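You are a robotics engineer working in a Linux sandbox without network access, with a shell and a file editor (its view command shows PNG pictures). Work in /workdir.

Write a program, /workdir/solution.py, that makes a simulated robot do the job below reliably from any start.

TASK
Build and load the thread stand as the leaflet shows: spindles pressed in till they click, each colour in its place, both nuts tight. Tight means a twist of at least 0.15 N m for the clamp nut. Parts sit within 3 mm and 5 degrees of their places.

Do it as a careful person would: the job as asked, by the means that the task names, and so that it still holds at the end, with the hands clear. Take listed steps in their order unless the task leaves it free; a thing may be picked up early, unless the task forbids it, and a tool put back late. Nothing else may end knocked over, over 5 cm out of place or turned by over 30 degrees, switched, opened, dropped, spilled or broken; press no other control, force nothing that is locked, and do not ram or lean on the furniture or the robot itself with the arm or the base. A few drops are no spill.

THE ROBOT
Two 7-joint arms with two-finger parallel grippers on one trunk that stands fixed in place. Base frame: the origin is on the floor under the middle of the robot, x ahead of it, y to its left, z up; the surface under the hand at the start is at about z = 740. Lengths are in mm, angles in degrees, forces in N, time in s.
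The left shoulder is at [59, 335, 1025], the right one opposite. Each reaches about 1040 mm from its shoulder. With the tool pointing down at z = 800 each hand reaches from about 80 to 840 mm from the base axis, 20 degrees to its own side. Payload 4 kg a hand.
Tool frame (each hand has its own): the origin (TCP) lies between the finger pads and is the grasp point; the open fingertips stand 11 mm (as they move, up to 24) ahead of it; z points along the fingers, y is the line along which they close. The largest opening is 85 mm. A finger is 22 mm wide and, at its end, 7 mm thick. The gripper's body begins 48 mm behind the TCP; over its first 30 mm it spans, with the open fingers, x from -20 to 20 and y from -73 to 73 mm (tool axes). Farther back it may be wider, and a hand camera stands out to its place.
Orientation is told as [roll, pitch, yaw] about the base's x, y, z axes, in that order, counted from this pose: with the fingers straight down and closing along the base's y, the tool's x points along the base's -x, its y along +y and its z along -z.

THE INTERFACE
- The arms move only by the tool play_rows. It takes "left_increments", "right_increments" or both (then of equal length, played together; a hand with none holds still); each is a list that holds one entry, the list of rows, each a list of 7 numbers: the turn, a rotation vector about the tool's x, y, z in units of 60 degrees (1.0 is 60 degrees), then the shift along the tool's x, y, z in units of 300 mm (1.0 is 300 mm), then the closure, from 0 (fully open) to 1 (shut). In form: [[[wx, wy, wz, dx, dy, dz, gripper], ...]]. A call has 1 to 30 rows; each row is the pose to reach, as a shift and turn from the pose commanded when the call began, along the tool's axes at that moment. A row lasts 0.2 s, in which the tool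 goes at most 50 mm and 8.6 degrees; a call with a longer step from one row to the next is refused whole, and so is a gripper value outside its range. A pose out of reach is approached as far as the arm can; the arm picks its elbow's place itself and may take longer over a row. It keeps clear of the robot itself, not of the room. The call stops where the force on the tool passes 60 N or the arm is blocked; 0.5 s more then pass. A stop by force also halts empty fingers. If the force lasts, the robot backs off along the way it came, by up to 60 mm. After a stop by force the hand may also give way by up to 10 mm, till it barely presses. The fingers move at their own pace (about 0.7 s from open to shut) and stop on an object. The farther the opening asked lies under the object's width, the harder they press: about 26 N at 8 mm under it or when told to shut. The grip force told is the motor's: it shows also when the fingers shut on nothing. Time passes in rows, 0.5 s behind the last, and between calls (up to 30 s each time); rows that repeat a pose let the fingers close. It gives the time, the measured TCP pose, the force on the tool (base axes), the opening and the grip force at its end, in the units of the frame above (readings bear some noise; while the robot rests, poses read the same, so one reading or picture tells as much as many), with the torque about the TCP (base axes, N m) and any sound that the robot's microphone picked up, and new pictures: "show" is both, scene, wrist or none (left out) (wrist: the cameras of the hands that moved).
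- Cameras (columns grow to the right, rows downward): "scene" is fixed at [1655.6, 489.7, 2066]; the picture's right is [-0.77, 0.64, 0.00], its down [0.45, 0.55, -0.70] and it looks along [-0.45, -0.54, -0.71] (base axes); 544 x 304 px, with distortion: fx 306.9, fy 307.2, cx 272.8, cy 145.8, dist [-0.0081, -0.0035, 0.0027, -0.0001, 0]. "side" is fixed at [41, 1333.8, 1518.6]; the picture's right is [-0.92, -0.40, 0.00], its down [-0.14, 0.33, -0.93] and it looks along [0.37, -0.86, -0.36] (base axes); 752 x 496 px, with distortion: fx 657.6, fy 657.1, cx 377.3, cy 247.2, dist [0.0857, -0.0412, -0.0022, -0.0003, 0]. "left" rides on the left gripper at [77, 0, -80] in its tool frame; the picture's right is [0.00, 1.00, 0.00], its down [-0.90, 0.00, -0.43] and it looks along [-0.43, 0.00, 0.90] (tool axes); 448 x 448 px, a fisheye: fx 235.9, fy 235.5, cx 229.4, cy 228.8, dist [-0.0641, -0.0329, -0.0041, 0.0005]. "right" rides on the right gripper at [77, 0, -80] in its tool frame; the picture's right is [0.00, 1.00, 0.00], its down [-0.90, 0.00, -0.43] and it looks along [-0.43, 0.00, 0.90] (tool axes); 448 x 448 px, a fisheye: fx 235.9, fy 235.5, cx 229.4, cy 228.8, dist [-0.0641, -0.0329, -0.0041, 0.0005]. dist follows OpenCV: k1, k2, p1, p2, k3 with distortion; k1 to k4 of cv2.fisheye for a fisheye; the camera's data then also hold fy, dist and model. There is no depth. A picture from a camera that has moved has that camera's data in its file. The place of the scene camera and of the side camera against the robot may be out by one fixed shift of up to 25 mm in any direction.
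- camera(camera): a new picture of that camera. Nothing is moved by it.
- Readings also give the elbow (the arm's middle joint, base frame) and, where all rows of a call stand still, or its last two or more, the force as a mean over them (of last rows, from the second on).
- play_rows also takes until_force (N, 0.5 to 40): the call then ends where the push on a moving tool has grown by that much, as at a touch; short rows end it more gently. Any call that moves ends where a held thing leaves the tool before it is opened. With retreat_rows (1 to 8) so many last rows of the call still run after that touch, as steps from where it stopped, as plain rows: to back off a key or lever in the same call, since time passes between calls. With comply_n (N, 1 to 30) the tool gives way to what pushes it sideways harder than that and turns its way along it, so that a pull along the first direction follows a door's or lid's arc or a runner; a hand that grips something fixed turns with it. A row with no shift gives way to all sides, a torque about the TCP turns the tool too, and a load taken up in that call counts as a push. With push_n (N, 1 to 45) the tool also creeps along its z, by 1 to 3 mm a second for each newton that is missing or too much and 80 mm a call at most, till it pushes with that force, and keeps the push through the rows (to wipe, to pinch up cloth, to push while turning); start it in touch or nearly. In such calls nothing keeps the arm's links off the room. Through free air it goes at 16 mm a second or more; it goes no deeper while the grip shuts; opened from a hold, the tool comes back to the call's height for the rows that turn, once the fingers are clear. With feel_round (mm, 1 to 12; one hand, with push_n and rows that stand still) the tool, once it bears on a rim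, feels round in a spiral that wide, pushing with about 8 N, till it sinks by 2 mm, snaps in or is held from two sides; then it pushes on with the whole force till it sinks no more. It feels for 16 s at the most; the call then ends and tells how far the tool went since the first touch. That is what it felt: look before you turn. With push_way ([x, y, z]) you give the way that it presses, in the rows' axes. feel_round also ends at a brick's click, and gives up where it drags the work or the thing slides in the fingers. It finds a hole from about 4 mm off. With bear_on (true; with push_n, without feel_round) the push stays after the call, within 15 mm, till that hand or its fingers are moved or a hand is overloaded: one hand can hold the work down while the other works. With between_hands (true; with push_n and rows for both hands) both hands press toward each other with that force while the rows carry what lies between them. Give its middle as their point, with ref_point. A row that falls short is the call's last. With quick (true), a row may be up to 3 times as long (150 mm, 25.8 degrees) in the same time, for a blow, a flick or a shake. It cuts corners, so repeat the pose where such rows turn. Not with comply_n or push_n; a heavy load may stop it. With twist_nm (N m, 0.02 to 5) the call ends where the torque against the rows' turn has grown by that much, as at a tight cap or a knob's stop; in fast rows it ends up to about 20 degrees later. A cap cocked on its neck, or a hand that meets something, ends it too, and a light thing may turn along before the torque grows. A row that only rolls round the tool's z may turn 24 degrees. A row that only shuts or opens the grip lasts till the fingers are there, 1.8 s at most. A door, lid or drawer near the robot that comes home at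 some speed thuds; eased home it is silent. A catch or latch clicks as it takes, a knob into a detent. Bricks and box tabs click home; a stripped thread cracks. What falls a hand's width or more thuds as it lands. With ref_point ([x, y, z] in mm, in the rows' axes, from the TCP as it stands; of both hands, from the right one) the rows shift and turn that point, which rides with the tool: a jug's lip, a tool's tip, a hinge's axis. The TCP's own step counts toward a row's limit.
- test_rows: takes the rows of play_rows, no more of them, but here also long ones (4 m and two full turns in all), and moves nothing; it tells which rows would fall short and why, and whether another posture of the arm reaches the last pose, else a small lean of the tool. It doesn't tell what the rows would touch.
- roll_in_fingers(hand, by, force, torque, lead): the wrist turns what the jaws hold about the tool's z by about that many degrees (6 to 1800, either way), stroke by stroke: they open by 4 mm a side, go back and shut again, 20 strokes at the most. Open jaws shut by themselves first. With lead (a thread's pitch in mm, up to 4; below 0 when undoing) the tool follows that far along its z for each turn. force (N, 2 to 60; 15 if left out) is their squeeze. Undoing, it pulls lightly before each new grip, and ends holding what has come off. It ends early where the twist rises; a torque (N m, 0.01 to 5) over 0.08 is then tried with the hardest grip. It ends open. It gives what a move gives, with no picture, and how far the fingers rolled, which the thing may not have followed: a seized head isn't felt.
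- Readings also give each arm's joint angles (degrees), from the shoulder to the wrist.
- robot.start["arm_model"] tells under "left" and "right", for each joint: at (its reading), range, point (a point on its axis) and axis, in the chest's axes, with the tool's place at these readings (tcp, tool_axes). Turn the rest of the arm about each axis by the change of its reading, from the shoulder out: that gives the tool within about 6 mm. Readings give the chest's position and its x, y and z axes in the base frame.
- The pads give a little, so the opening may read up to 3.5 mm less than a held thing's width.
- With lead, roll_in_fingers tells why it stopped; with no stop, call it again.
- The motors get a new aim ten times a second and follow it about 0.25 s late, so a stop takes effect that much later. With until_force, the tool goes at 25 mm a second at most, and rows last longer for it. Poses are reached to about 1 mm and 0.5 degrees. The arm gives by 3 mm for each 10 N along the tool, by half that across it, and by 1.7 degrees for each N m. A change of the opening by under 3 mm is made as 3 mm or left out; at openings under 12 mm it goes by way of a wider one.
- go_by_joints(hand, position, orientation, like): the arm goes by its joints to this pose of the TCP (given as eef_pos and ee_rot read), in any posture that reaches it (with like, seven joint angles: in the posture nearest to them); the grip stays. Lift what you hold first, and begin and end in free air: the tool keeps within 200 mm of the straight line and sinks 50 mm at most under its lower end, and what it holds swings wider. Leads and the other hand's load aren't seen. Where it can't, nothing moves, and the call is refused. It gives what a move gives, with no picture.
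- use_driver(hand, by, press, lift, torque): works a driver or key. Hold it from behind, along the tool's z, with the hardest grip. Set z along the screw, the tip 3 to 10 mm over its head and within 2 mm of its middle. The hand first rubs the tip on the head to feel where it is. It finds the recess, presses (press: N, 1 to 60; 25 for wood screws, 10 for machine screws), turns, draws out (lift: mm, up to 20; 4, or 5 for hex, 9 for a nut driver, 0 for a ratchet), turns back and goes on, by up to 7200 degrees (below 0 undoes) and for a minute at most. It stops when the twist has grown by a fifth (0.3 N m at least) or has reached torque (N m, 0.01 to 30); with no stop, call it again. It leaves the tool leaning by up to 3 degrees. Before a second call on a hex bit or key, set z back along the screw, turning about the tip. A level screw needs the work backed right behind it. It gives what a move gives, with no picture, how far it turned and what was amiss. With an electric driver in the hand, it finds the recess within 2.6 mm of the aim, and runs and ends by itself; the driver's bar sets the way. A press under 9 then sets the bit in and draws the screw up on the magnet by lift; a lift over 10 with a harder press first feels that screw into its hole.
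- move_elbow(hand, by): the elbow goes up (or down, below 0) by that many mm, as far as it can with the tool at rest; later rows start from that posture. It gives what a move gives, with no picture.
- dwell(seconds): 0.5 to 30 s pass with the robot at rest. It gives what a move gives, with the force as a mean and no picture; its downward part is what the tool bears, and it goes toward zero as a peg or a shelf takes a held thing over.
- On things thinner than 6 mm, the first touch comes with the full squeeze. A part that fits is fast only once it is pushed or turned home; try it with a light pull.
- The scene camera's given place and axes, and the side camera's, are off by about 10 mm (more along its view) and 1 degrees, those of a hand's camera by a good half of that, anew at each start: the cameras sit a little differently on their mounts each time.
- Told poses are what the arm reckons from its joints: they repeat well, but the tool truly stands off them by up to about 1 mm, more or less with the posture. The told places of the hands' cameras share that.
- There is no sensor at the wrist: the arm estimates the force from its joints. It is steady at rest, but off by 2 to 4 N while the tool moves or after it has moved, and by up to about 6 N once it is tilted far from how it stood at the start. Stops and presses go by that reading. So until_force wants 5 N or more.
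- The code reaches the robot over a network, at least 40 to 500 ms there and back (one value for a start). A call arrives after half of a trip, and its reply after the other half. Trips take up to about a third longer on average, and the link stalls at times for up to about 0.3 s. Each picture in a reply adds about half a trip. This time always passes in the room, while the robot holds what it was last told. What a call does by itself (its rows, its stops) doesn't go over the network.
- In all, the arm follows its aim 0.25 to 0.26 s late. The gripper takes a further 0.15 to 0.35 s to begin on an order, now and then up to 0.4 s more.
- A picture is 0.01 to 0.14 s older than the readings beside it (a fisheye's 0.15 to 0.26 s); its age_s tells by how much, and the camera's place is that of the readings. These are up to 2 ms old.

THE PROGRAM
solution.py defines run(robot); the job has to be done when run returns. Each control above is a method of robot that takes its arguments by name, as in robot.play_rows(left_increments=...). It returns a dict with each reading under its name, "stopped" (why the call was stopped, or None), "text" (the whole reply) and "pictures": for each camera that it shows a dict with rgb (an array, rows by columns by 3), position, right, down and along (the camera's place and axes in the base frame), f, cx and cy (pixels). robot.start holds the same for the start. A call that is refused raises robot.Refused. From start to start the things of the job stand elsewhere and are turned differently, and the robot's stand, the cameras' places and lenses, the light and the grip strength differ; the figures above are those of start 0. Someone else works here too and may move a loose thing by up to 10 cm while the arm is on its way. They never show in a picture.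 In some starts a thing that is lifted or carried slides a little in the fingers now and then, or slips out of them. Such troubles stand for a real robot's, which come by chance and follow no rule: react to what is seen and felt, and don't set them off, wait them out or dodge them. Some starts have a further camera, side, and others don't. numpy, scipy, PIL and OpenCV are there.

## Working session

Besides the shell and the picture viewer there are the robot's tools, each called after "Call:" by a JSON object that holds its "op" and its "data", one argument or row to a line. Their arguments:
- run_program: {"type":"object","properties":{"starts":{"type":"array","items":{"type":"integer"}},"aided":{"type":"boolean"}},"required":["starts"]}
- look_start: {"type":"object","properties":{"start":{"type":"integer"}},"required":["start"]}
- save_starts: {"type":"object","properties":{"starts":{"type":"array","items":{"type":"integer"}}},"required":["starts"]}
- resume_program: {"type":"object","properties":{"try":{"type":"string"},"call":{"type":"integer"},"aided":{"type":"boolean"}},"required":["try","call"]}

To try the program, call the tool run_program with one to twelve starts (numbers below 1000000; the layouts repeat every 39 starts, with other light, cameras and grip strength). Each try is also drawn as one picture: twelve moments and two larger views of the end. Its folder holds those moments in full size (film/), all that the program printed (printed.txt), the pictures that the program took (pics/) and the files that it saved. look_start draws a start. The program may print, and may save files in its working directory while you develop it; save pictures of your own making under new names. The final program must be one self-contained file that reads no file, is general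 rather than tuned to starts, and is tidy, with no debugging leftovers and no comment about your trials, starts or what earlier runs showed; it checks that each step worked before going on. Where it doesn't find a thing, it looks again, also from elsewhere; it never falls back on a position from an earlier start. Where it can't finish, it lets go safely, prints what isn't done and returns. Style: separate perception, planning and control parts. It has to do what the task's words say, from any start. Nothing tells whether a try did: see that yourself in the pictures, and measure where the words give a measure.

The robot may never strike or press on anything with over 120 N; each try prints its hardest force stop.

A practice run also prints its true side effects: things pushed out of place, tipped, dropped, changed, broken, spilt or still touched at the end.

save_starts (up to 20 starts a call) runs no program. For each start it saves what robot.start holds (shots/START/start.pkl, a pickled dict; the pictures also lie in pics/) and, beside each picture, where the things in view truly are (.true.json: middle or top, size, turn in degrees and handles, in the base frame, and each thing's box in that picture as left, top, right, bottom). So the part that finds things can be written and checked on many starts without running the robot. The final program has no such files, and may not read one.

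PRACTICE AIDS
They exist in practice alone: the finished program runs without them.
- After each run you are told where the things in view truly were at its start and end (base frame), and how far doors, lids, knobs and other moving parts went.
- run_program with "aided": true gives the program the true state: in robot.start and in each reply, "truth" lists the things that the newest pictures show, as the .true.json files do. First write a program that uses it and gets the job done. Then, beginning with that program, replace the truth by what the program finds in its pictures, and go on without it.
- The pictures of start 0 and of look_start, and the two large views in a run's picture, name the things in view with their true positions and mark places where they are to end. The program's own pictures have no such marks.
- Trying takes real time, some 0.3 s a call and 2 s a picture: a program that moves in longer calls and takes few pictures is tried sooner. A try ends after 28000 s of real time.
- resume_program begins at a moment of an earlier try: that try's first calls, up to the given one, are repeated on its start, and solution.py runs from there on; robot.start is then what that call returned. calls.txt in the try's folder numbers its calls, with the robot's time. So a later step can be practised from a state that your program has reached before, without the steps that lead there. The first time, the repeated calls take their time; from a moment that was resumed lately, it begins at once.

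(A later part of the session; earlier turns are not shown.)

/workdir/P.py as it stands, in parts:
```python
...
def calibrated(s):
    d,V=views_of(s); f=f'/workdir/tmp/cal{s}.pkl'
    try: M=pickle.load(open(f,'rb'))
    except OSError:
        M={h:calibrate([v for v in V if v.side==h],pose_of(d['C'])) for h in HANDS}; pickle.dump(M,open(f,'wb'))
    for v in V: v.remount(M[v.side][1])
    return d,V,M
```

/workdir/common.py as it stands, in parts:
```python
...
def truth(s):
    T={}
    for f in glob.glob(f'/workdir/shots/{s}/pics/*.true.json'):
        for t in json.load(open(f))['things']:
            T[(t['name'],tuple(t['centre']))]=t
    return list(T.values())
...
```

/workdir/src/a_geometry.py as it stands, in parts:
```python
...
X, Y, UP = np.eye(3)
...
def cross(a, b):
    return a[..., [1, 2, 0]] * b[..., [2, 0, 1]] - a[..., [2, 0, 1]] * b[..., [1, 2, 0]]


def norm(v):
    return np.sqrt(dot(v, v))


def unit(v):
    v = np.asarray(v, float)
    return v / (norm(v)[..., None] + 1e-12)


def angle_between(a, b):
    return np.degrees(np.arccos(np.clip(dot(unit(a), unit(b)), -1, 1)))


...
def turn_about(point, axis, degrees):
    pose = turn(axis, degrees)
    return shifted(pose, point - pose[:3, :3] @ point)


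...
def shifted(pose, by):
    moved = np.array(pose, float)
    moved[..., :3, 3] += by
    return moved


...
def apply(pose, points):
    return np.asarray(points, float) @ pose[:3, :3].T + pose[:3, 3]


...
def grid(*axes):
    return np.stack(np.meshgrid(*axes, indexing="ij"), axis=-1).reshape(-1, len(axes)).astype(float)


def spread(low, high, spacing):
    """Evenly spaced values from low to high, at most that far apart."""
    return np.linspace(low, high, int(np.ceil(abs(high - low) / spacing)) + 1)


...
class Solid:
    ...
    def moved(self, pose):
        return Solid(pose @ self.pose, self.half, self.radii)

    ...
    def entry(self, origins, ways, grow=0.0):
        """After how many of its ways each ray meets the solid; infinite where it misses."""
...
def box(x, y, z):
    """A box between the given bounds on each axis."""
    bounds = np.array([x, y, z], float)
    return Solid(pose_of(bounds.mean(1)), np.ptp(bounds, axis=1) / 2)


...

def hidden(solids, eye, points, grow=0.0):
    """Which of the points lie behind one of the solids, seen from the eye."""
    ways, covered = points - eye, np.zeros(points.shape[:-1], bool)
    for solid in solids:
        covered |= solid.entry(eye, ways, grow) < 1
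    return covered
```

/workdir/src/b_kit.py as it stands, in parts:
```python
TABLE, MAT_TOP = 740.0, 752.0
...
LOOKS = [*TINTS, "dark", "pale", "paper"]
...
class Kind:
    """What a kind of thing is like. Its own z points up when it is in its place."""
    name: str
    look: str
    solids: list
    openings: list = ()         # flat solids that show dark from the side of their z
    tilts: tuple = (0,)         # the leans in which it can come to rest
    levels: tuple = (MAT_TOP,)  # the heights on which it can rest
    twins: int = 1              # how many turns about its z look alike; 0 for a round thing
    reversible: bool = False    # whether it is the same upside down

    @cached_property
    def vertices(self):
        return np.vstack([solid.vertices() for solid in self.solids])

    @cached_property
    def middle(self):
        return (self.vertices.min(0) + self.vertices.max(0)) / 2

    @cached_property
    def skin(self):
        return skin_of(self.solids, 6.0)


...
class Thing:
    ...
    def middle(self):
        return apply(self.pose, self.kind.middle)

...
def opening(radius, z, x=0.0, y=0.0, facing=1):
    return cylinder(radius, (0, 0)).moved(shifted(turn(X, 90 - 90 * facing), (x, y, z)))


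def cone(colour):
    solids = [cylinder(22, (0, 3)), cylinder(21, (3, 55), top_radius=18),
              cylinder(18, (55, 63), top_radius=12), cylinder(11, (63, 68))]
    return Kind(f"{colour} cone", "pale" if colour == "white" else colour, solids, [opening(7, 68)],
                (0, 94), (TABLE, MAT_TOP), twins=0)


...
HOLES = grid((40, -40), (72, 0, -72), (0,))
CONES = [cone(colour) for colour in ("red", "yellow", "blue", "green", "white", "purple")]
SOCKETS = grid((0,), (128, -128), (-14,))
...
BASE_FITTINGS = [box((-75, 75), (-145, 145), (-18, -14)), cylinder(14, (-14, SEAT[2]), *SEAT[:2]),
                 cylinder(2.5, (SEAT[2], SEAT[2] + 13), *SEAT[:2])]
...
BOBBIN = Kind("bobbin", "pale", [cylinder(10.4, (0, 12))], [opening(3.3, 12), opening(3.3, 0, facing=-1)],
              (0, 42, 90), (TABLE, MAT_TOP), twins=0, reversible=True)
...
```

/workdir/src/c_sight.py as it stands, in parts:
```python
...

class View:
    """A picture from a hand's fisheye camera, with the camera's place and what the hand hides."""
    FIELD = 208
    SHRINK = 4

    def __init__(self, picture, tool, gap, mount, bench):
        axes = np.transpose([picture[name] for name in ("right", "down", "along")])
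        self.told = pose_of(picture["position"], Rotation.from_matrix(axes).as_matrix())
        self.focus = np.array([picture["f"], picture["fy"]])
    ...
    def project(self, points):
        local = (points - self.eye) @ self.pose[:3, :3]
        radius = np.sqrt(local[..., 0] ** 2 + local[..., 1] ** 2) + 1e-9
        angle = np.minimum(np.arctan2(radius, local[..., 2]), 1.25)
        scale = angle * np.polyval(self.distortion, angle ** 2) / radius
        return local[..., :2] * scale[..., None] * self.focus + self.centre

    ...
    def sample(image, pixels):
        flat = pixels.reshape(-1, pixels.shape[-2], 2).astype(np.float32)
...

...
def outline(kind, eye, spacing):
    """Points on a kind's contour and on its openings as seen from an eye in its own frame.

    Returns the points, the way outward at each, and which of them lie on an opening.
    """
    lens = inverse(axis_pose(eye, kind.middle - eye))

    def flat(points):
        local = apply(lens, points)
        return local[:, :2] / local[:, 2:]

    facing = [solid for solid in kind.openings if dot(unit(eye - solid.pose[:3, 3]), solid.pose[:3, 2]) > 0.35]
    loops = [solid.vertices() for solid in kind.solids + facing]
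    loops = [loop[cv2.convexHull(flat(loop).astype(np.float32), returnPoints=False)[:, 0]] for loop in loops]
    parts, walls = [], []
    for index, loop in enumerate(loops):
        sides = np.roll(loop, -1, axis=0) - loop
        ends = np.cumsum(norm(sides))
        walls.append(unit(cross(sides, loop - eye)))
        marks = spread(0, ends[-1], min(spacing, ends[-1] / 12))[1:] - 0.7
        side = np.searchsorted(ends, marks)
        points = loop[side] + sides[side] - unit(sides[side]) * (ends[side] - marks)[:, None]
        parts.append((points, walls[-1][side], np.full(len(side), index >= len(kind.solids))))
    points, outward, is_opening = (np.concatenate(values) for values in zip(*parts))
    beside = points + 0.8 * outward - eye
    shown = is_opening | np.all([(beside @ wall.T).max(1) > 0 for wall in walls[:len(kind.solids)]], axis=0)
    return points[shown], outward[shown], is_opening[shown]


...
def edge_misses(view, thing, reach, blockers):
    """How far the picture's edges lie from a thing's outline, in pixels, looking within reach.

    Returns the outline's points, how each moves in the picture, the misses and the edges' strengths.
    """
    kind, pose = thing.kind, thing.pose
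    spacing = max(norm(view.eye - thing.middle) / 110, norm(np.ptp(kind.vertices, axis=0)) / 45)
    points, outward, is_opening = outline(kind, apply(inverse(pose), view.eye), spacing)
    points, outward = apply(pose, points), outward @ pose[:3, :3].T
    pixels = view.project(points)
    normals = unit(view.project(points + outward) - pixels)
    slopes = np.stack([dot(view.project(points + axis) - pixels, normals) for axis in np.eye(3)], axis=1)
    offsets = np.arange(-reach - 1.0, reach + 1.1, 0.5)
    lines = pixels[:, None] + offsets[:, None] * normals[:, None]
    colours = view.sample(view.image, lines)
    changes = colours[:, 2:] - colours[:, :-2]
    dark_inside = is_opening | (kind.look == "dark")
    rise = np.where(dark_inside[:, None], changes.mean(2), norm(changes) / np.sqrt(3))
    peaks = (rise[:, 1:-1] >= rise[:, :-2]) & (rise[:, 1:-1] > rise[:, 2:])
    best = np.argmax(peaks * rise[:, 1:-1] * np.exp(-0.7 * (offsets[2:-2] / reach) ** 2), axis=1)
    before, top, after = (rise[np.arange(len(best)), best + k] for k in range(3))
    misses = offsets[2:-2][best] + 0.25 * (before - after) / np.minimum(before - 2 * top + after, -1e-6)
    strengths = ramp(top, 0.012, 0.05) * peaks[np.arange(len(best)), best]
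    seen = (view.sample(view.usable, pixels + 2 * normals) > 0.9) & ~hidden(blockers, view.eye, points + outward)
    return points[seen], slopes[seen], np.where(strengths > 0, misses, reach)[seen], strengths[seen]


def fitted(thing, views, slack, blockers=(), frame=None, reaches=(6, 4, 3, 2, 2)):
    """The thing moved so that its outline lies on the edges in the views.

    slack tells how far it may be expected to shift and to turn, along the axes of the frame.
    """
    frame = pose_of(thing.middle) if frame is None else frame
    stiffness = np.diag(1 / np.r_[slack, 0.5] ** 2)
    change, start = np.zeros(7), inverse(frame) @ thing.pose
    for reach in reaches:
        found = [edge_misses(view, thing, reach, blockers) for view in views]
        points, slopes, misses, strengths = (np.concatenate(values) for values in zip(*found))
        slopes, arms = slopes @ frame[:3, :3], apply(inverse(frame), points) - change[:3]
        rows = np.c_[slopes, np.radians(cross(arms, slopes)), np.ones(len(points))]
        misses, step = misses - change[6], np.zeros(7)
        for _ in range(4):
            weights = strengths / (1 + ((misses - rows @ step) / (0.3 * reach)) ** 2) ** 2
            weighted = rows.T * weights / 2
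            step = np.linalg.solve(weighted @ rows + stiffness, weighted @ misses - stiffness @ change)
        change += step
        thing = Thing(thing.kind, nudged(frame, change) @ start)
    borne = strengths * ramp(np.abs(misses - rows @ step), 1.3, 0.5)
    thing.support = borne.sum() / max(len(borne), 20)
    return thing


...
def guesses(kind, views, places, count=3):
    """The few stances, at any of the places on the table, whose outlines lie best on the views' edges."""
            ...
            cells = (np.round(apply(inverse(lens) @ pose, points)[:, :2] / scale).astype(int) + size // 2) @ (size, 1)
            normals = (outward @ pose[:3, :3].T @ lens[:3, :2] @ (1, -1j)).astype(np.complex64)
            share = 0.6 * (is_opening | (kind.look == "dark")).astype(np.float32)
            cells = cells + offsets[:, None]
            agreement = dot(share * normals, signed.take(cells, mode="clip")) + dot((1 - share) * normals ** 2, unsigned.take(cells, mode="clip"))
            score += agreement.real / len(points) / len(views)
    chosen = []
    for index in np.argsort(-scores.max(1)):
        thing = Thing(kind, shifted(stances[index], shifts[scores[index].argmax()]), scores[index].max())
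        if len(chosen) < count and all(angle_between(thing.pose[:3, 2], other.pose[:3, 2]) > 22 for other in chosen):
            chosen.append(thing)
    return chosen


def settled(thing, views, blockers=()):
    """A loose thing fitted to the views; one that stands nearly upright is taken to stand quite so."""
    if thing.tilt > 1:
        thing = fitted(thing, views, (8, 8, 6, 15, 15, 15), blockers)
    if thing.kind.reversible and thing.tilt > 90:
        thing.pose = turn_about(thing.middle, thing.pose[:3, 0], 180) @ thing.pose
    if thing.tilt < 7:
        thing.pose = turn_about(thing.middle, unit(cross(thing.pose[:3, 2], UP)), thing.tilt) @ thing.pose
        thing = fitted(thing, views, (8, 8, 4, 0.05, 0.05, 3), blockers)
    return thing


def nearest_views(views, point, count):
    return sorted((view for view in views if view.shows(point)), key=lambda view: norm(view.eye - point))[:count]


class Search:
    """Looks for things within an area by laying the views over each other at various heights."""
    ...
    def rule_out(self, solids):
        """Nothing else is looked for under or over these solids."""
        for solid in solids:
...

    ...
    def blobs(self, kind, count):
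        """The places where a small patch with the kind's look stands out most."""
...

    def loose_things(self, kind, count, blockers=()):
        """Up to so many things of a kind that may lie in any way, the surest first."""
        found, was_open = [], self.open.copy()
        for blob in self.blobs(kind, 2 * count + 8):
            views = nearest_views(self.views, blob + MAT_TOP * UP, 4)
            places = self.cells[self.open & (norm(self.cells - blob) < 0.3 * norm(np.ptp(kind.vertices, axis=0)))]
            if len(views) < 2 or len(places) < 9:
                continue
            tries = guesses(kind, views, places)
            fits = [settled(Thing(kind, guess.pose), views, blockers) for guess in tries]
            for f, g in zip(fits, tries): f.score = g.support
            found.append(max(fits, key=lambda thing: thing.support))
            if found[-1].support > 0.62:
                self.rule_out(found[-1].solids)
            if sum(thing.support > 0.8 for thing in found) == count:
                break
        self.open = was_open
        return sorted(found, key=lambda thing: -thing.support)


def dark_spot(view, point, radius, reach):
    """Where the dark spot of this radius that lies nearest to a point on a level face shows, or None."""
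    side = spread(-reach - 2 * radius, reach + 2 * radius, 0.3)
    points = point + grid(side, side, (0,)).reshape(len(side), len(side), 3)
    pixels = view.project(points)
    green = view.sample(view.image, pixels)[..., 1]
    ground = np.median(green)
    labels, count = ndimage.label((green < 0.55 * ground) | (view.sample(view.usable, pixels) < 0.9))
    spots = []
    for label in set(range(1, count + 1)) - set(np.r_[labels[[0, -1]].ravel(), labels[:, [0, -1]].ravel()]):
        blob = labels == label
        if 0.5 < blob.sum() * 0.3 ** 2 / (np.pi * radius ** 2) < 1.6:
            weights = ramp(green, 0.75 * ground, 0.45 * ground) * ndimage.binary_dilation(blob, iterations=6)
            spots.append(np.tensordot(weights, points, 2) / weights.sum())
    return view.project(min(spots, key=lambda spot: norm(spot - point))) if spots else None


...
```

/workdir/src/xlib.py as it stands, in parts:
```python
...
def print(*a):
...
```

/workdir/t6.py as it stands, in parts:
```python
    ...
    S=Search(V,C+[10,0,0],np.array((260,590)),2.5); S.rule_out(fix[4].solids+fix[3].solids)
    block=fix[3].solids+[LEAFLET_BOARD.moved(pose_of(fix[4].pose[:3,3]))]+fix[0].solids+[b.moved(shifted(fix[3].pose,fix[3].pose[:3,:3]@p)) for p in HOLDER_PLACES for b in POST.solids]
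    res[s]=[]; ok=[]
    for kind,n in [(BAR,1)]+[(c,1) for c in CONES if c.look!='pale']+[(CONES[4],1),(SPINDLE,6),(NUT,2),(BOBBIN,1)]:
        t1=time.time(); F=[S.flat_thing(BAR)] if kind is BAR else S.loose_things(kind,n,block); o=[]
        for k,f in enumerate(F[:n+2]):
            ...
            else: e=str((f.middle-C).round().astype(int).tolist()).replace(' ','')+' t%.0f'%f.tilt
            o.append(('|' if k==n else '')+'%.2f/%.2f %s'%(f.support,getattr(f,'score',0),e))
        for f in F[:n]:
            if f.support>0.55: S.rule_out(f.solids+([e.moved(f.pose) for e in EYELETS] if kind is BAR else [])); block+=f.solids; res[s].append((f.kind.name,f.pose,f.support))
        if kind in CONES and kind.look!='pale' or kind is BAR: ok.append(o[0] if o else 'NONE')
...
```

View /workdir/v/a.png

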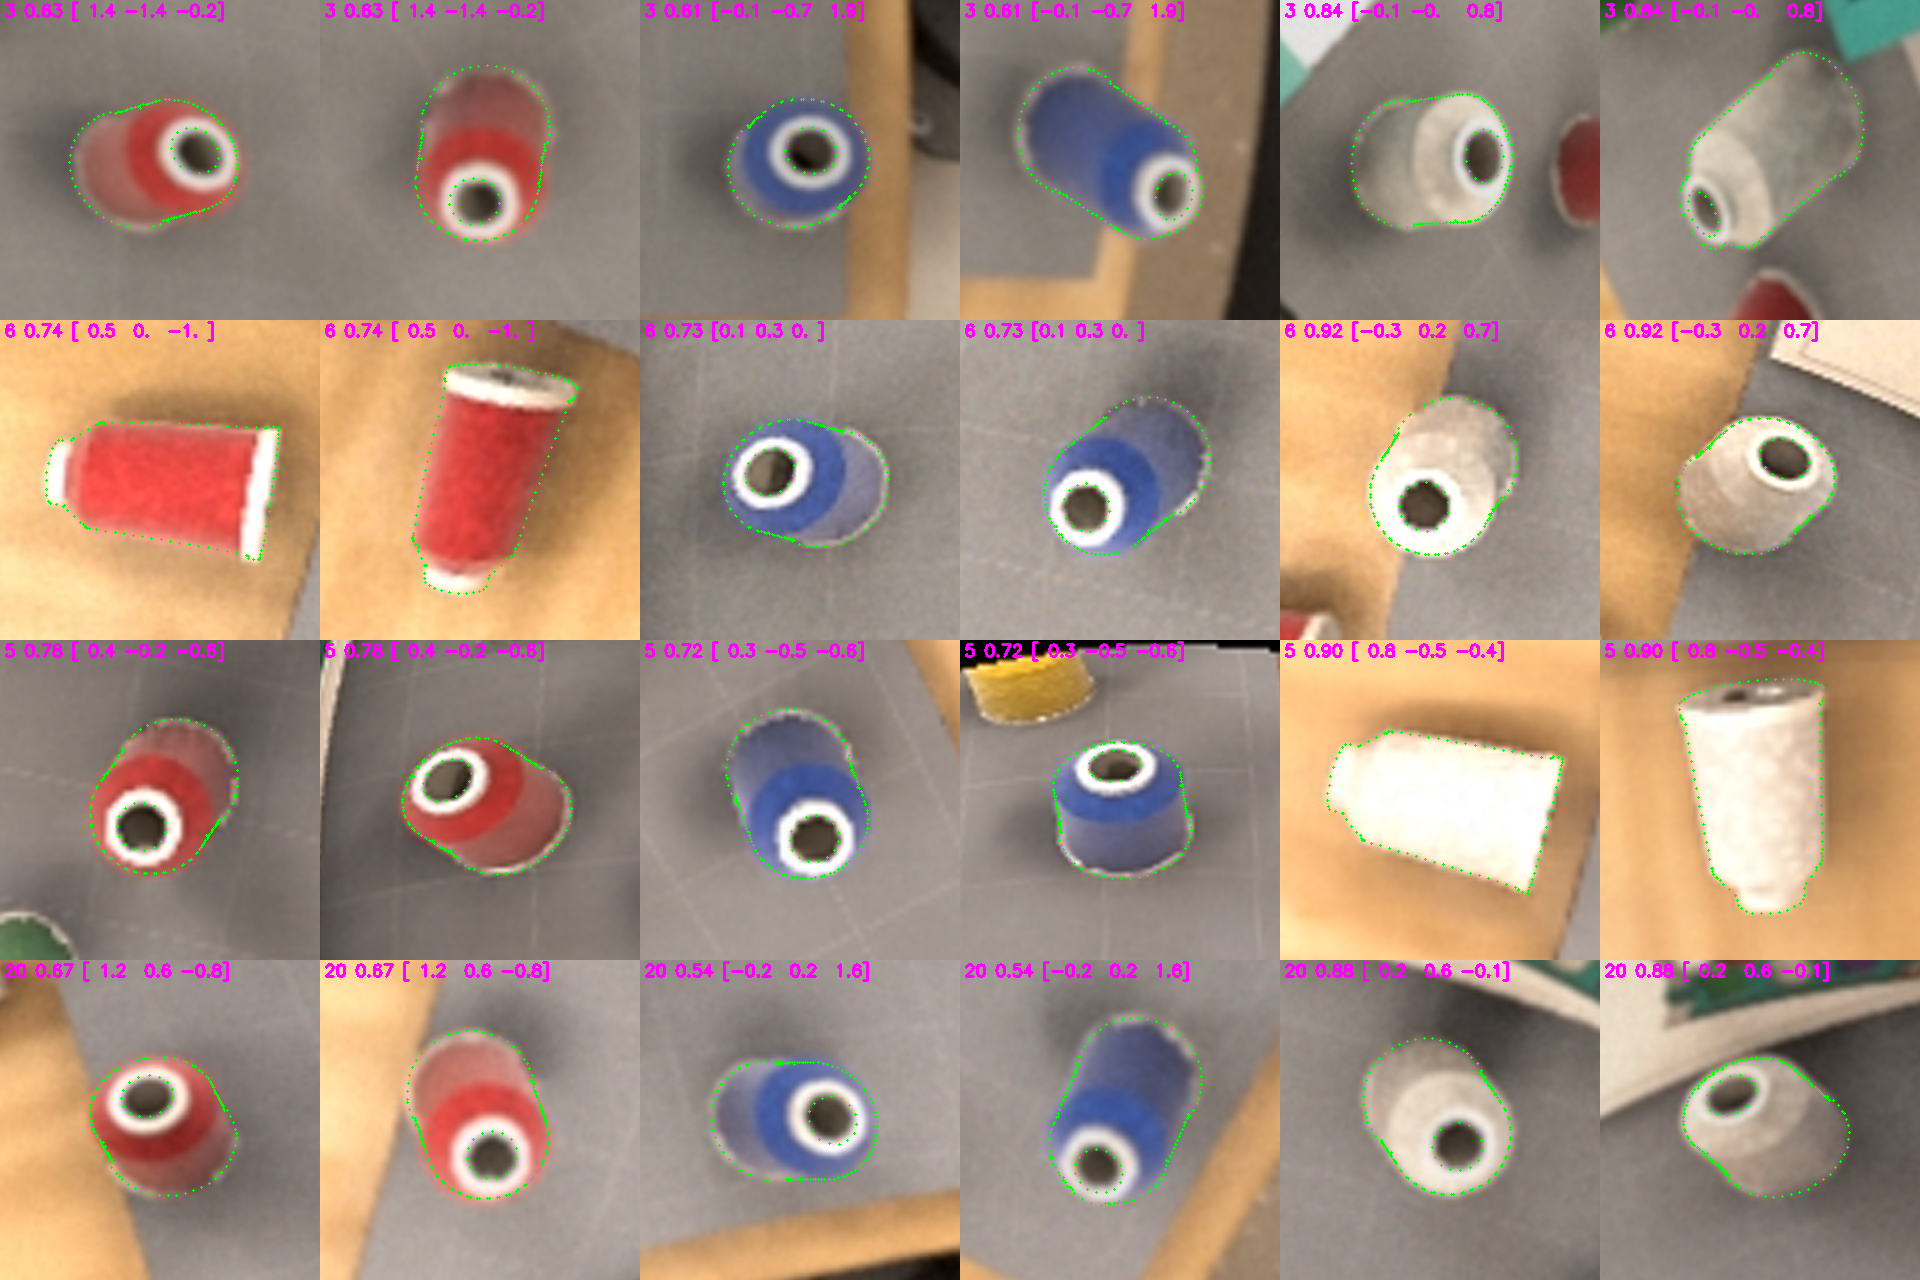

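```bash
cd /workdir && python3 - <<'E'
p='src/c_sight.py'; s=open(p).read()
s=s.replace("marks = spread(0, ends[-1], min(spacing, ends[-1] / 12))[1:] - 0.7","marks = spread(0, ends[-1], min(spacing, ends[-1] / (12 if index < len(kind.solids) else 20)))[1:] - 0.5")
s=s.replace("best = np.argmax(peaks * rise[:, 1:-1] * np.exp(","best = np.argmax(peaks * np.tanh(rise[:, 1:-1] / (0.05 * reach)) * np.exp(")
s=s.replace('''def nearest_views(''','''def is_plausible(thing, views, ground):
    """Whether the thing has the colour of its kind and is not sunk into what it rests on."""
    shares = np.mean([view.sample(view.likeness, view.project(apply(thing.pose, thing.kind.skin))).mean(0) for view in views], axis=0)
    colours = {look: shares[LOOKS.index(look)] for look in THREADS if look in LOOKS}
    colour = max(colours, key=colours.get) if max(colours.values()) > 0.15 else None
    below = min([solid.entry(thing.middle + 200 * UP, -UP, grow=-2.0) for solid in ground] + [200 + thing.middle[2] - TABLE])
    return colour == (thing.kind.look if thing.kind.look in colours else None) and below > 204


def nearest_views(''')
s=s.replace("def loose_things(self, kind, count, blockers=()):","def loose_things(self, kind, count, ground, blockers):")
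s=s.replace('''            found.append(max(fits, key=lambda thing: thing.support))
''','''            fits = [thing for thing in fits if is_plausible(thing, views, ground)]
            if not fits:
                continue
            found.append(max(fits, key=lambda thing: thing.support))
''')
open(p,'w').write(s)
p='src/b_kit.py'; s=open(p).read()
s=s.replace('solids, [opening(7, 68)],\n','solids, [opening(7, 68), opening(7, 0, facing=-1)],\n')
s=s.replace('''CONES = [cone(colour) for colour in ("red", "yellow", "blue", "green", "white", "purple")]''','''THREADS = ("red", "yellow", "blue", "green", "white", "purple")
CONES = [cone(colour) for colour in THREADS]''')
open(p,'w').write(s)
p='t6.py'; s=open(p).read()
s=s.replace("S.loose_things(kind,n,block)","S.loose_things(kind,n,[q for f in fix for q in f.solids],block)")
open(p,'w').write(s)
E
export OMP_NUM_THREADS=1; (timeout 280 python3 t6.py 3 5 20 12 19 21 > tmp/o1 2>&1 & timeout 280 python3 t6.py 6 13 33 9 31 23 > tmp/o2 2>&1; wait); cat tmp/o1 tmp/o2 | grep -v fixt | sed 's/ t[+-][01]\b//g'
```

```text
   white 0.83/0.38 e0.8; |0.44/0.32 FALSE[-183,-36,2] (1s)
   spind 0.95/0.57 e1.0; 0.94/0.80 e0.9; 0.90/0.61 e0.8; 0.84/0.61 e0.7; 0.80/0.68 e0.6; 0.72/0.54 e1.0; |0.46/0.43 FALSE[-241,187,21]; 0.41/0.33 FALSE[-222,-284,-7] (6s)
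   nut 0.92/0.74 [-197,-174,-11] t0; 0.92/0.77 [-223,-273,-16] t38 (1s)
   bobbi 0.84/0.69 e1.8; |0.32/0.31 FALSE[-62,123,-4]; 0.21/0.37 FALSE[59,124,-4] (1s)
   bar+cones 0.69/0.00 e1.6; 0.65/0.41 e1.9; 0.88/0.50 e0.7; 0.66/0.54 e1.3; 0.55/0.43 e1.0; 0.58/0.51 e2.0 time 18.6
   white 0.87/0.67 e1.1 (0s)
   spind 0.96/0.78 e0.9; 0.94/0.62 e0.6 t-2; 0.93/0.52 e0.8; 0.92/0.67 e1.7; 0.84/0.54 e1.3; 0.77/0.48 e1.1; |0.47/0.38 FALSE[103,-355,1]; 0.45/0.29 FALSE[-134,-104,-1] (6s)
   nut 0.98/0.83 [33,-414,-11] t0; 0.98/0.55 [112,-357,-12] t0 (1s)
   bobbi 0.71/0.34 e2.0 t-7; |0.55/0.32 FALSE[-191,35,-8]; 0.48/0.25 FALSE[32,-128,-8] (2s)
   bar+cones 0.77/0.00 e0.5; 0.83/0.49 e0.8; 0.88/0.53 e0.7; 0.76/0.45 e0.8; 0.67/0.41 e4.3; 0.81/0.46 e0.8 time 17.2
   white 0.88/0.49 e0.7; |0.69/0.22 FALSE[-180,37,-12] (0s)
   spind 0.99/0.74 e2.1; 0.96/0.67 e2.0; 0.92/0.45 e1.5; 0.91/0.44 e1.9; 0.90/0.66 e1.7; 0.86/0.54 e1.9 (2s)
   nut 0.98/0.81 [-206,-293,-12] t0; 0.58/0.33 [-133,88,-4] t70; |0.56/0.34 [-135,16,-5] t72; 0.54/0.45 [-227,-180,-17] t82 (3s)
   bobbi 0.83/0.68 e1.0; |0.42/0.33 FALSE[-33,-123,-6]; 0.30/0.29 FALSE[-31,133,-15] (1s)
   bar+cones 0.69/0.00 e0.8; 0.69/0.57 e0.9; 0.86/0.49 e1.3; 0.61/0.46 e1.0; 0.73/0.51 e1.8 t+2; 0.68/0.44 e1.5 time 17.5
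   white 0.84/0.47 e1.0; |0.39/0.26 FALSE[-181,-41,2] (1s)
   spind 0.94/0.75 e2.1 t-2; 0.92/0.73 e1.2; 0.92/0.46 e1.5; 0.88/0.57 e1.4; 0.83/0.63 e1.9; 0.81/0.53 e1.3; |0.41/0.21 FALSE[-242,171,20]; 0.27/0.18 FALSE[-243,-162,18] (3s)
   nut 0.99/0.61 [121,-193,-11] t0; 0.90/0.68 [-166,-179,-13] t0 (1s)
   bobbi 0.67/0.40 e2.2 t-6; |0.55/0.15 FALSE[227,437,-8]; 0.52/0.30 FALSE[-193,-20,-4] (2s)
   bar+cones 0.63/0.00 e1.8; 0.79/0.44 e1.0; 0.76/0.47 e2.1; 0.66/0.42 e1.7; 0.44/0.37 e9.8; 0.76/0.44 e1.0 time 18.8
   white 0.84/0.33 e1.1; |0.42/0.23 FALSE[-182,-44,-5] (1s)
   spind 0.94/0.72 e0.9; 0.94/0.35 e1.2 t-2; 0.91/0.71 e0.8; 0.89/0.52 e0.6; 0.88/0.49 e1.4; 0.88/0.72 e0.7; |0.30/0.22 FALSE[-241,170,19]; 0.28/0.19 FALSE[-241,-143,-16] (3s)
   nut 0.96/0.79 [-198,-373,-11] t0; 0.88/0.75 [-223,-316,-17] t39 (1s)
   bobbi 0.86/0.69 e1.4; |0.31/0.24 FALSE[-63,128,-11] (1s)
   bar+cones 0.70/0.00 e0.3; 0.71/0.54 e0.7; 0.91/0.51 e0.5; 0.73/0.54 e0.6; 0.77/0.65 e1.3; 0.81/0.49 e1.3 time 13.1
   white 0.89/0.51 e0.5 (0s)
   spind 0.96/0.34 e1.1 t-2; 0.95/0.49 e1.5; 0.95/0.65 e1.4; 0.93/0.53 e1.2; 0.91/0.32 e1.5; 0.66/0.58 e1.1; |0.43/0.44 FALSE[-188,-383,-2]; 0.37/0.28 FALSE[-140,-234,4] (5s)
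   nut 0.96/0.58 [-196,-383,-12] t0; 0.90/0.64 [-147,-234,-11] t0 (1s)
   bobbi 0.69/0.40 FALSE[-193,37,-10]; |0.51/0.39 FALSE[-32,-125,-5]; 0.43/0.21 FALSE[-62,124,-6] (2s)
   bar+cones 0.71/0.00 e0.6; 0.69/0.50 e0.5; 0.87/0.52 e0.7; 0.76/0.60 e0.9; 0.61/0.40 e1.0; 0.45/0.38 e2.1 time 17.3
   white 0.93/0.47 e0.8 (0s)
   spind 0.96/0.42 e1.1; 0.95/0.73 e1.2; 0.93/0.71 e0.4; 0.92/0.67 e1.3; 0.88/0.72 e1.0; 0.83/0.59 e0.6; |0.48/0.28 FALSE[-240,173,20]; 0.38/0.16 FALSE[-232,-165,-1] (3s)
   nut 0.86/0.43 [37,-193,-11] t0; 0.57/0.49 [-226,-173,-20] t47; |0.55/0.31 [-137,109,-8] t68; 0.54/0.36 [-137,16,-6] t75 (3s)
   bobbi 0.80/0.58 e0.5; |0.26/0.31 FALSE[-60,126,-4] (1s)
   bar+cones 0.64/0.00 e2.2; 0.74/0.56 e1.2; 0.88/0.50 e0.4; 0.72/0.37 e0.3; 0.78/0.52 e0.3; 0.84/0.65 e1.7 t+2 time 15.2
   white 0.91/0.46 e1.3 (0s)
   spind 0.95/0.47 e0.9; 0.95/0.43 e1.3; 0.94/0.70 e1.5; 0.94/0.53 e1.4; 0.84/0.64 e0.9; 0.73/0.40 e1.1; |0.53/0.37 FALSE[-165,-369,0]; 0.36/0.33 FALSE[-75,-391,-3] (6s)
   nut 0.97/0.54 [-84,-395,-12] t0; 0.96/0.55 [-175,-366,-12] t0 (1s)
   bobbi 0.74/0.41 e0.9 t-6; |0.62/0.38 FALSE[-192,36,-7]; 0.40/0.38 FALSE[-34,-128,-8] (2s)
   bar+cones 0.76/0.00 e0.3; 0.72/0.47 e1.0; 0.80/0.44 e0.9; 0.73/0.50 e1.0; 0.69/0.46 e1.1; 0.76/0.46 e1.1 time 21.1
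   white 0.89/0.68 e1.4 (0s)
   spind 0.94/0.77 e0.9; 0.91/0.57 e1.1; 0.90/0.46 e1.4; 0.86/0.56 e1.9 t-2; 0.85/0.59 e1.4; 0.60/0.34 e2.3; |0.40/0.39 FALSE[93,-377,0]; 0.37/0.31 FALSE[-223,-184,-4] (7s)
   nut 0.99/0.82 [93,-388,-11] t0; 0.64/0.45 [-230,-184,-17] t87; |0.59/0.41 [-136,-57,-6] t62; 0.57/0.26 [-137,111,-8] t70 (3s)
   bobbi 0.85/0.66 e2.4; |0.29/0.33 FALSE[-61,128,-8]; 0.24/0.32 FALSE[62,125,-7] (1s)
   bar+cones 0.64/0.00 e0.7; 0.81/0.58 e1.1; 0.83/0.46 e1.1; 0.78/0.44 e1.0; 0.78/0.53 e1.4; 0.76/0.49 e1.0 time 20.1
   white 0.95/0.44 e1.1 (0s)
   spind 0.97/0.72 e1.2; 0.95/0.68 e1.4; 0.94/0.54 e1.1; 0.93/0.49 e2.1; 0.88/0.64 e1.4; 0.85/0.59 e1.5; |0.26/0.28 FALSE[113,203,1] (3s)
   nut 0.97/0.58 [-24,-402,-11] t0; 0.81/0.64 [-221,-315,-16] t50 (1s)
   bobbi 0.79/0.43 e1.6; |0.43/0.31 FALSE[-33,-132,-15]; 0.33/0.34 FALSE[-62,129,-10] (3s)
   bar+cones 0.63/0.00 e1.2; 0.78/0.54 e1.3; 0.93/0.55 e0.9; 0.79/0.37 e1.4; 0.82/0.51 e1.0; 0.77/0.40 e1.0 time 15.5
   white 0.90/0.51 e1.2 (0s)
   spind 0.96/0.71 e1.2; 0.95/0.69 e1.3; 0.95/0.45 e1.6; 0.94/0.46 e1.6; 0.92/0.38 e1.1; 0.92/0.57 e1.9; |0.25/0.25 FALSE[-245,-281,-9] (3s)
   nut 0.98/0.59 [-180,-399,-11] t0; 0.71/0.61 [-221,-229,-18] t89; |0.43/0.32 [-135,-15,-7] t72; 0.35/0.24 [-242,329,-19] t79 (3s)
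   bobbi 0.48/0.17 FALSE[-186,39,-4]; |0.47/0.38 FALSE[-32,-125,-5]; 0.35/0.32 FALSE[-60,125,-4] (2s)
   bar+cones 0.80/0.00 e1.1; 0.74/0.42 e1.1; 0.85/0.45 e0.9; 0.84/0.68 e1.6 t+2; 0.50/0.42 e1.3; 0.66/0.40 e1.4 time 16.1
   white 0.87/0.67 e0.9 (0s)
   spind 0.97/0.78 e1.2; 0.96/0.71 e0.7; 0.95/0.70 e1.0; 0.92/0.67 e1.1; 0.87/0.46 e1.6 t-2; 0.75/0.34 e1.7; |0.43/0.36 FALSE[-114,-201,-5]; 0.35/0.35 FALSE[-146,-273,-2] (5s)
   nut 0.98/0.81 [-141,-265,-12] t0; 0.87/0.60 [-124,-204,-12] t0 (1s)
   bobbi 0.77/0.52 e1.6; |0.55/0.12 FALSE[227,430,-8]; 0.52/0.40 FALSE[-34,-126,-5] (2s)
   bar+cones 0.78/0.00 e1.4; 0.86/0.49 e0.8; 0.90/0.65 e1.2; 0.76/0.50 e0.6; 0.50/0.42 e6.4; 0.73/0.46 e1.2 time 15.4
```

```bash
cd /workdir && cat > t10.py <<'E'
from P import *
ims=[]
for s in (21,31,5):
    d,V,M=calibrated(s); c=np.array([t['centre'] for t in truth(s) if 'bobbin' in t['name']][0],float)
    S=Search(V,d['C']+[10,0,0],np.array((260,590)),2.5); B=S.blobs(BOBBIN,60); print(s,c-d['C'],'rank',np.argmin(norm(B-c*[1,1,0])),norm(B-c*[1,1,0]).min(), (B[:12,:2]-d['C'][:2]).astype(int).tolist())
    near=nearest_views(V,c,4)
    for g in guesses(BOBBIN,near,grid(np.arange(-7.5,8,2.5),np.arange(-7.5,8,2.5),(0,))+c*[1,1,0]):
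        f=settled(Thing(BOBBIN,g.pose),near); print('   ',round(g.support,2),round(g.tilt),round(f.support,2),f.middle-c,round(f.tilt))
E
OMP_NUM_THREADS=1 python3 t10.py
```

```text
21 [-62. 261. -12.] rank 20 1.118033988749895 [[137, 342], [-197, 2], [135, 70], [-195, -60], [-192, 40], [-197, 75], [-117, 0], [-62, 127], [-115, -72], [-117, 72], [-15, -250], [52, 130]]
    0.6 0 0.75 [-0.   -0.03 -2.23] 0
    0.47 90 0.45 [ 0.09 -0.03  1.45] 88
    0.47 90 0.38 [0.2  0.62 3.2 ] 86
31 [ 44. 257. -12.] rank 25 3.1622776601683795 [[137, 340], [-195, 2], [-195, -60], [-195, 40], [-195, 72], [57, 127], [-112, 527], [135, 67], [-115, 0], [-15, -247], [-115, -72], [180, 575]]
    0.5 0 0.74 [ 0.7   0.77 -1.34] 0
    0.44 42 0.67 [0.24 0.48 3.84] 35
    0.4 42 0.68 [-1.14  1.2  -0.78] 25
5 [ 32. 439. -19.] rank 17 6.519202405202649 [[137, 332], [-195, 2], [-197, -72], [-195, 72], [-192, 40], [135, 82], [50, 130], [-115, -72], [-60, 127], [230, 425], [-115, 0], [-115, 72]]
    0.36 42 0.69 [0.3  0.26 0.21] 39
    0.35 42 0.64 [ 0.71  0.15 -0.21] 39
    0.33 0 0.63 [ 0.6   0.38 -2.74] 0
```

```bash
cd /workdir && python3 - <<'E'
p='src/a_geometry.py'; s=open(p).read()
i=s.index('def hidden(')
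s=s[:i]+'''def near_line(solids, start, end, reach):
    """Those of the solids that may come within reach of the line from start to end."""
    middles = np.reshape([solid.pose[:3, 3] for solid in solids], (-1, 3)) - start
    along = np.clip(middles @ unit(end - start), 0, norm(end - start))
    apart = norm(middles - np.outer(along, unit(end - start)))
    return [solid for solid, distance in zip(solids, apart) if distance < reach + np.linalg.norm(solid.half)]


'''+s[i:]
open(p,'w').write(s)
p='src/b_kit.py'; s=open(p).read()
s=s.replace('''    @cached_property
    def skin(self):''','''    @cached_property
    def size(self):
        return norm(np.ptp(self.vertices, axis=0))

    @cached_property
    def skin(self):''')
open(p,'w').write(s)
p='src/c_sight.py'; s=open(p).read()
s=s.replace("norm(np.ptp(kind.vertices, axis=0))","kind.size")
s=s.replace("~hidden(blockers, view.eye, points + outward)","~hidden(blockers, view.eye, points + outward, grow=-1.0)")
s=s.replace('''    for reach in reaches:
        found = [edge_misses(view, thing, reach, blockers) for view in views]
''','''    in_front = [near_line(blockers, view.eye, thing.middle, thing.kind.size / 2) for view in views]
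    for reach in reaches:
        found = [edge_misses(view, thing, reach, solids) for view, solids in zip(views, in_front)]
''')
s=s.replace("thing.support = borne.sum() / max(len(borne), 20)","thing.support = borne.sum() / max(len(borne), 25 * len(views[:3]))")
i=s.index('def settled('); j=s.index('def nearest_views')
s=s[:i]+'''def settled(thing, views, others):
    """A loose thing fitted to the views. One that is nearly upright is stood on what lies under it."""
    if thing.tilt > 1:
        thing = fitted(thing, views, (8, 8, 6, 15, 15, 15), others)
    if thing.kind.reversible and thing.tilt > 90:
        thing.pose = turn_about(thing.middle, thing.pose[:3, 0], 180) @ thing.pose
    if thing.tilt > 12:
        return thing
    pose = turn_about(thing.middle, unit(cross(thing.pose[:3, 2], UP)), thing.tilt) @ thing.pose
    above = pose[:3, 3] + 14 * UP
    drop = min(solid.entry(above, -UP) for solid in near_line(others, above, above - 50 * UP, 0))
    pose[2, 3] = above[2] - np.clip(drop, 0, 28)
    return fitted(Thing(thing.kind, pose), views, (8, 8, 0.1, 0.05, 0.05, 3), others)


def is_plausible(thing, views, others):
    """Whether the thing has the colour of its kind and is not sunk into something else."""
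    skin = apply(thing.pose, thing.kind.skin[thing.kind.skin[:, 2] >= 0])
    shares = np.mean([view.sample(view.likeness, view.project(skin)).mean(0) for view in views], axis=0)
    colours = {look: shares[LOOKS.index(look)] for look in THREADS if look in LOOKS}
    colour = max(colours, key=colours.get) if max(colours.values()) > 0.15 else None
    sunk = np.zeros(len(skin), bool)
    for solid in near_line(others, thing.middle, thing.middle + UP, thing.kind.size / 2):
        sunk |= solid.entry(skin, UP, grow=-2.5) < 0
    return colour == (thing.kind.look if thing.kind.look in colours else None) and sunk.mean() < 0.08


'''+s[j:]
i=s.index('    def loose_things('); j=s.index('def dark_spot')
s=s[:i]+'''    def loose_things(self, kind, count, others):
        """Up to so many things of a kind that may lie in any way, the surest first."""
        found, was_open = [], self.open.copy()
        for blob in self.blobs(kind, count + int(800 / kind.size)):
            views = nearest_views(self.views, blob + MAT_TOP * UP, 4)
            places = self.cells[self.open & (norm(self.cells - blob) < 0.3 * kind.size)]
            if len(views) < 2 or len(places) < 9:
                continue
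            fits = [settled(guess, views, others) for guess in guesses(kind, views, places)]
            fits = [thing for thing in fits if thing.support > DOUBTFUL and is_plausible(thing, views, others)]
            if fits:
                found.append(max(fits, key=lambda thing: thing.support + 0.08 * (thing.tilt < 1)))
                self.rule_out(found[-1].solids if found[-1].support > LIKELY else [])
            if sum(thing.support > SURE for thing in found) == count:
                break
        self.open = was_open
        return sorted(found, key=lambda thing: -thing.support)[:count + 2]


'''+s[j:]
s=s.replace('''class View:''','''DOUBTFUL, LIKELY, SURE = 0.42, 0.6, 0.78


class View:''',1)
s=s.replace('''        thing = Thing(kind, shifted(stances[index], shifts[scores[index].argmax()]), scores[index].max())
        if len(chosen) < count and all(angle_between(thing.pose[:3, 2], other.pose[:3, 2]) > 22 for other in chosen):
            chosen.append(thing)
    return chosen
''','''        thing = Thing(kind, shifted(stances[index], shifts[scores[index].argmax()]), scores[index].max())
        if len(chosen) < count and all(angle_between(thing.pose[:3, 2], other.pose[:3, 2]) > 22 for other in chosen):
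            chosen.append(thing)
    return [thing for thing in chosen if thing.support > max(0.22, 0.7 * chosen[0].support)]
''')
open(p,'w').write(s)
p='t6.py'; s=open(p).read()
s=s.replace("S.loose_things(kind,n,[q for f in fix for q in f.solids],block)","S.loose_things(kind,n,block)")
s=s.replace("block=fix[3].solids+","block=[box((0,1200),(-900,900),(700,740))]+fix[1].solids+fix[2].solids+[q.moved(fix[0].pose) for q in BASE_FITTINGS]+fix[3].solids+")
s=s.replace("'%.2f/%.2f %s'%(f.support,getattr(f,'score',0),e)","'%.2f %s'%(f.support,e)").replace("f.support>0.55","f.support>0.5")
open(p,'w').write(s)
E
export OMP_NUM_THREADS=1; (timeout 280 python3 t6.py 3 5 20 12 19 21 > tmp/o1 2>&1 & timeout 280 python3 t6.py 6 13 33 9 31 23 > tmp/o2 2>&1; wait); cat tmp/o1 tmp/o2 | grep -v "fixt\|white" | sed 's/ t[+-][012]\b//g'
```

```text
   spind 0.94 e0.9; 0.94 e0.9; 0.90 e0.8; 0.84 e0.7; 0.80 e0.6; 0.72 e1.0; |0.49 FALSE[-220,-284,-9]; 0.46 FALSE[-241,187,21] (3s)
   nut 0.92 [-223,-273,-16] t38; 0.91 [-197,-174,-12] t0 (1s)
   bobbi 0.80 e1.0 (0s)
   bar+cones 0.69 e1.6; 0.65 e2.0; 0.86 e0.5; 0.68 e0.6; 0.56 e0.7; 0.54 e0.5 time 10.2
   spind 0.96 e0.9; 0.94 e0.8; 0.94 e0.6; 0.92 e1.7; 0.84 e1.3; 0.77 e1.1 (3s)
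   nut 0.98 [112,-357,-12] t0; 0.98 [33,-414,-12] t0 (0s)
   bobbi 0.73 e2.0 t-6; |0.54 FALSE[-192,35,-8]; 0.52 FALSE[31,-125,-3] (1s)
   bar+cones 0.77 e0.5; 0.83 e0.5; 0.88 e0.6; 0.76 e0.5; 0.75 e0.8; 0.81 e0.5 time 9.1
   spind 0.96 e2.0; 0.92 e1.4; 0.90 e1.7; 0.90 e1.9; 0.87 e1.4; 0.84 e1.9 (2s)
   nut 0.98 [-206,-293,-12] t0; 0.59 [-227,-180,-17] t90; |0.55 [-135,16,-5] t73; 0.50 [-135,88,-4] t42 (2s)
   bobbi 0.83 e0.9; |0.49 FALSE[-32,-126,-5] (0s)
   bar+cones 0.69 e0.8; 0.70 e0.9; 0.86 e1.0; 0.54 e0.6; 0.73 e1.8; 0.68 e1.4 time 9.2
   spind 0.94 e2.1; 0.92 e1.2; 0.92 e1.5; 0.86 e1.3; 0.83 e1.9; 0.81 e1.3 (2s)
   nut 0.93 [121,-192,-12] t0; 0.87 [-166,-179,-12] t0 (1s)
   bobbi 0.64 e1.9 t-3; |0.52 FALSE[-193,-20,-4]; 0.49 FALSE[-35,-126,-5] (1s)
   bar+cones 0.63 e1.8; 0.79 e1.0; 0.76 e1.2; 0.67 e1.3; 0.67 e1.1; 0.76 e0.8 time 9.5
   spind 0.93 e1.3; 0.93 e0.9; 0.91 e0.8; 0.89 e1.4; 0.88 e0.7; 0.87 e0.5 (2s)
   nut 0.95 [-198,-373,-12] t0; 0.88 [-223,-316,-17] t39 (0s)
   bobbi 0.82 e0.6 (0s)
   bar+cones 0.70 e0.3; 0.71 e0.7; 0.91 e0.2; 0.73 e0.3; 0.77 e1.3; 0.81 e1.4 time 7.0
   spind 0.95 e1.1; 0.95 e1.5; 0.94 e1.5; 0.91 e1.2; 0.91 e1.6; 0.69 e1.2 (3s)
   nut 0.95 [-196,-383,-12] t0; 0.90 [-148,-234,-12] t0 (0s)
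   bobbi 0.71 e0.2; |0.66 FALSE[-193,37,-10]; 0.54 FALSE[-32,-125,-5] (1s)
   bar+cones 0.71 e0.6; 0.68 e0.5; 0.87 e0.5; 0.75 e0.3; 0.61 e0.9; 0.46 e2.1 time 9.8
   spind 0.96 e1.1; 0.95 e1.2; 0.93 e0.4; 0.92 e1.3; 0.88 e1.0; 0.83 e0.6; |0.48 FALSE[-240,173,20] (2s)
   nut 0.85 [37,-193,-12] t0; 0.55 [-226,-173,-20] t47; |0.53 [-135,88,0] t73; 0.50 [-137,16,-6] t75 (2s)
   bobbi 0.80 e0.3 (0s)
   bar+cones 0.64 e2.2; 0.74 e1.1; 0.88 e0.2; 0.73 e0.3; 0.77 e0.3; 0.84 e1.8 time 8.8
   spind 0.95 e1.0; 0.94 e1.3; 0.94 e1.5; 0.94 e1.4; 0.85 e0.8; 0.72 e1.1 (3s)
   nut 0.96 [-83,-395,-12] t0; 0.96 [-175,-366,-12] t0 (0s)
   bobbi 0.73 e0.6 t-5; |0.63 FALSE[-192,36,-7] (1s)
   bar+cones 0.76 e0.3; 0.73 e1.1; 0.79 e0.8; 0.73 e1.0; 0.68 e1.2; 0.77 e0.9 time 9.7
   spind 0.94 e0.9; 0.91 e1.1; 0.87 e1.4; 0.85 e1.4; 0.85 e1.8; 0.59 e2.5 (3s)
   nut 0.98 [93,-388,-12] t0; 0.64 [-230,-184,-17] t87; |0.58 [-134,-87,-2] t73; 0.55 [-135,17,-5] t70 (2s)
   bobbi 0.76 e0.5; |0.49 FALSE[31,-124,-2]; 0.46 FALSE[-32,-125,-3] (1s)
   bar+cones 0.64 e0.7; 0.79 e0.4; 0.82 e0.8; 0.77 e0.5; 0.77 e0.8; 0.76 e0.8 time 10.8
   spind 0.97 e1.2; 0.95 e1.4; 0.95 e1.0; 0.94 e2.1; 0.88 e1.4; 0.85 e1.5 (2s)
   nut 0.97 [-24,-402,-12] t0; 0.81 [-221,-315,-16] t50 (1s)
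   bobbi 0.74 e1.1; |0.44 FALSE[-33,-127,-6] (1s)
   bar+cones 0.63 e1.2; 0.78 e1.2; 0.93 e0.8; 0.76 e0.9; 0.82 e1.0; 0.78 e1.0 time 7.9
   spind 0.96 e1.2; 0.95 e1.3; 0.94 e1.6; 0.94 e1.6; 0.93 e1.8; 0.92 e1.2 (2s)
   nut 0.97 [-181,-399,-12] t0; 0.79 [-221,-229,-18] t89 (0s)
   bobbi 0.72 e1.0; |0.49 FALSE[-32,-125,-5]; 0.46 FALSE[-64,128,-9] (1s)
   bar+cones 0.80 e1.1; 0.73 e0.9; 0.85 e0.9; 0.84 e1.7; 0.50 e0.2; 0.68 e1.2 time 8.0
   spind 0.97 e1.2; 0.97 e0.7; 0.94 e1.0; 0.92 e1.1; 0.87 e1.6; 0.75 e1.6 (3s)
   nut 0.98 [-141,-265,-12] t0; 0.87 [-124,-204,-12] t0 (0s)
   bobbi 0.74 e1.0; |0.56 FALSE[-34,-126,-5] (1s)
   bar+cones 0.78 e1.4; 0.86 e0.7; 0.88 e1.1; 0.76 e0.6; 0.53 e5.8; 0.75 e0.9 time 9.6
```

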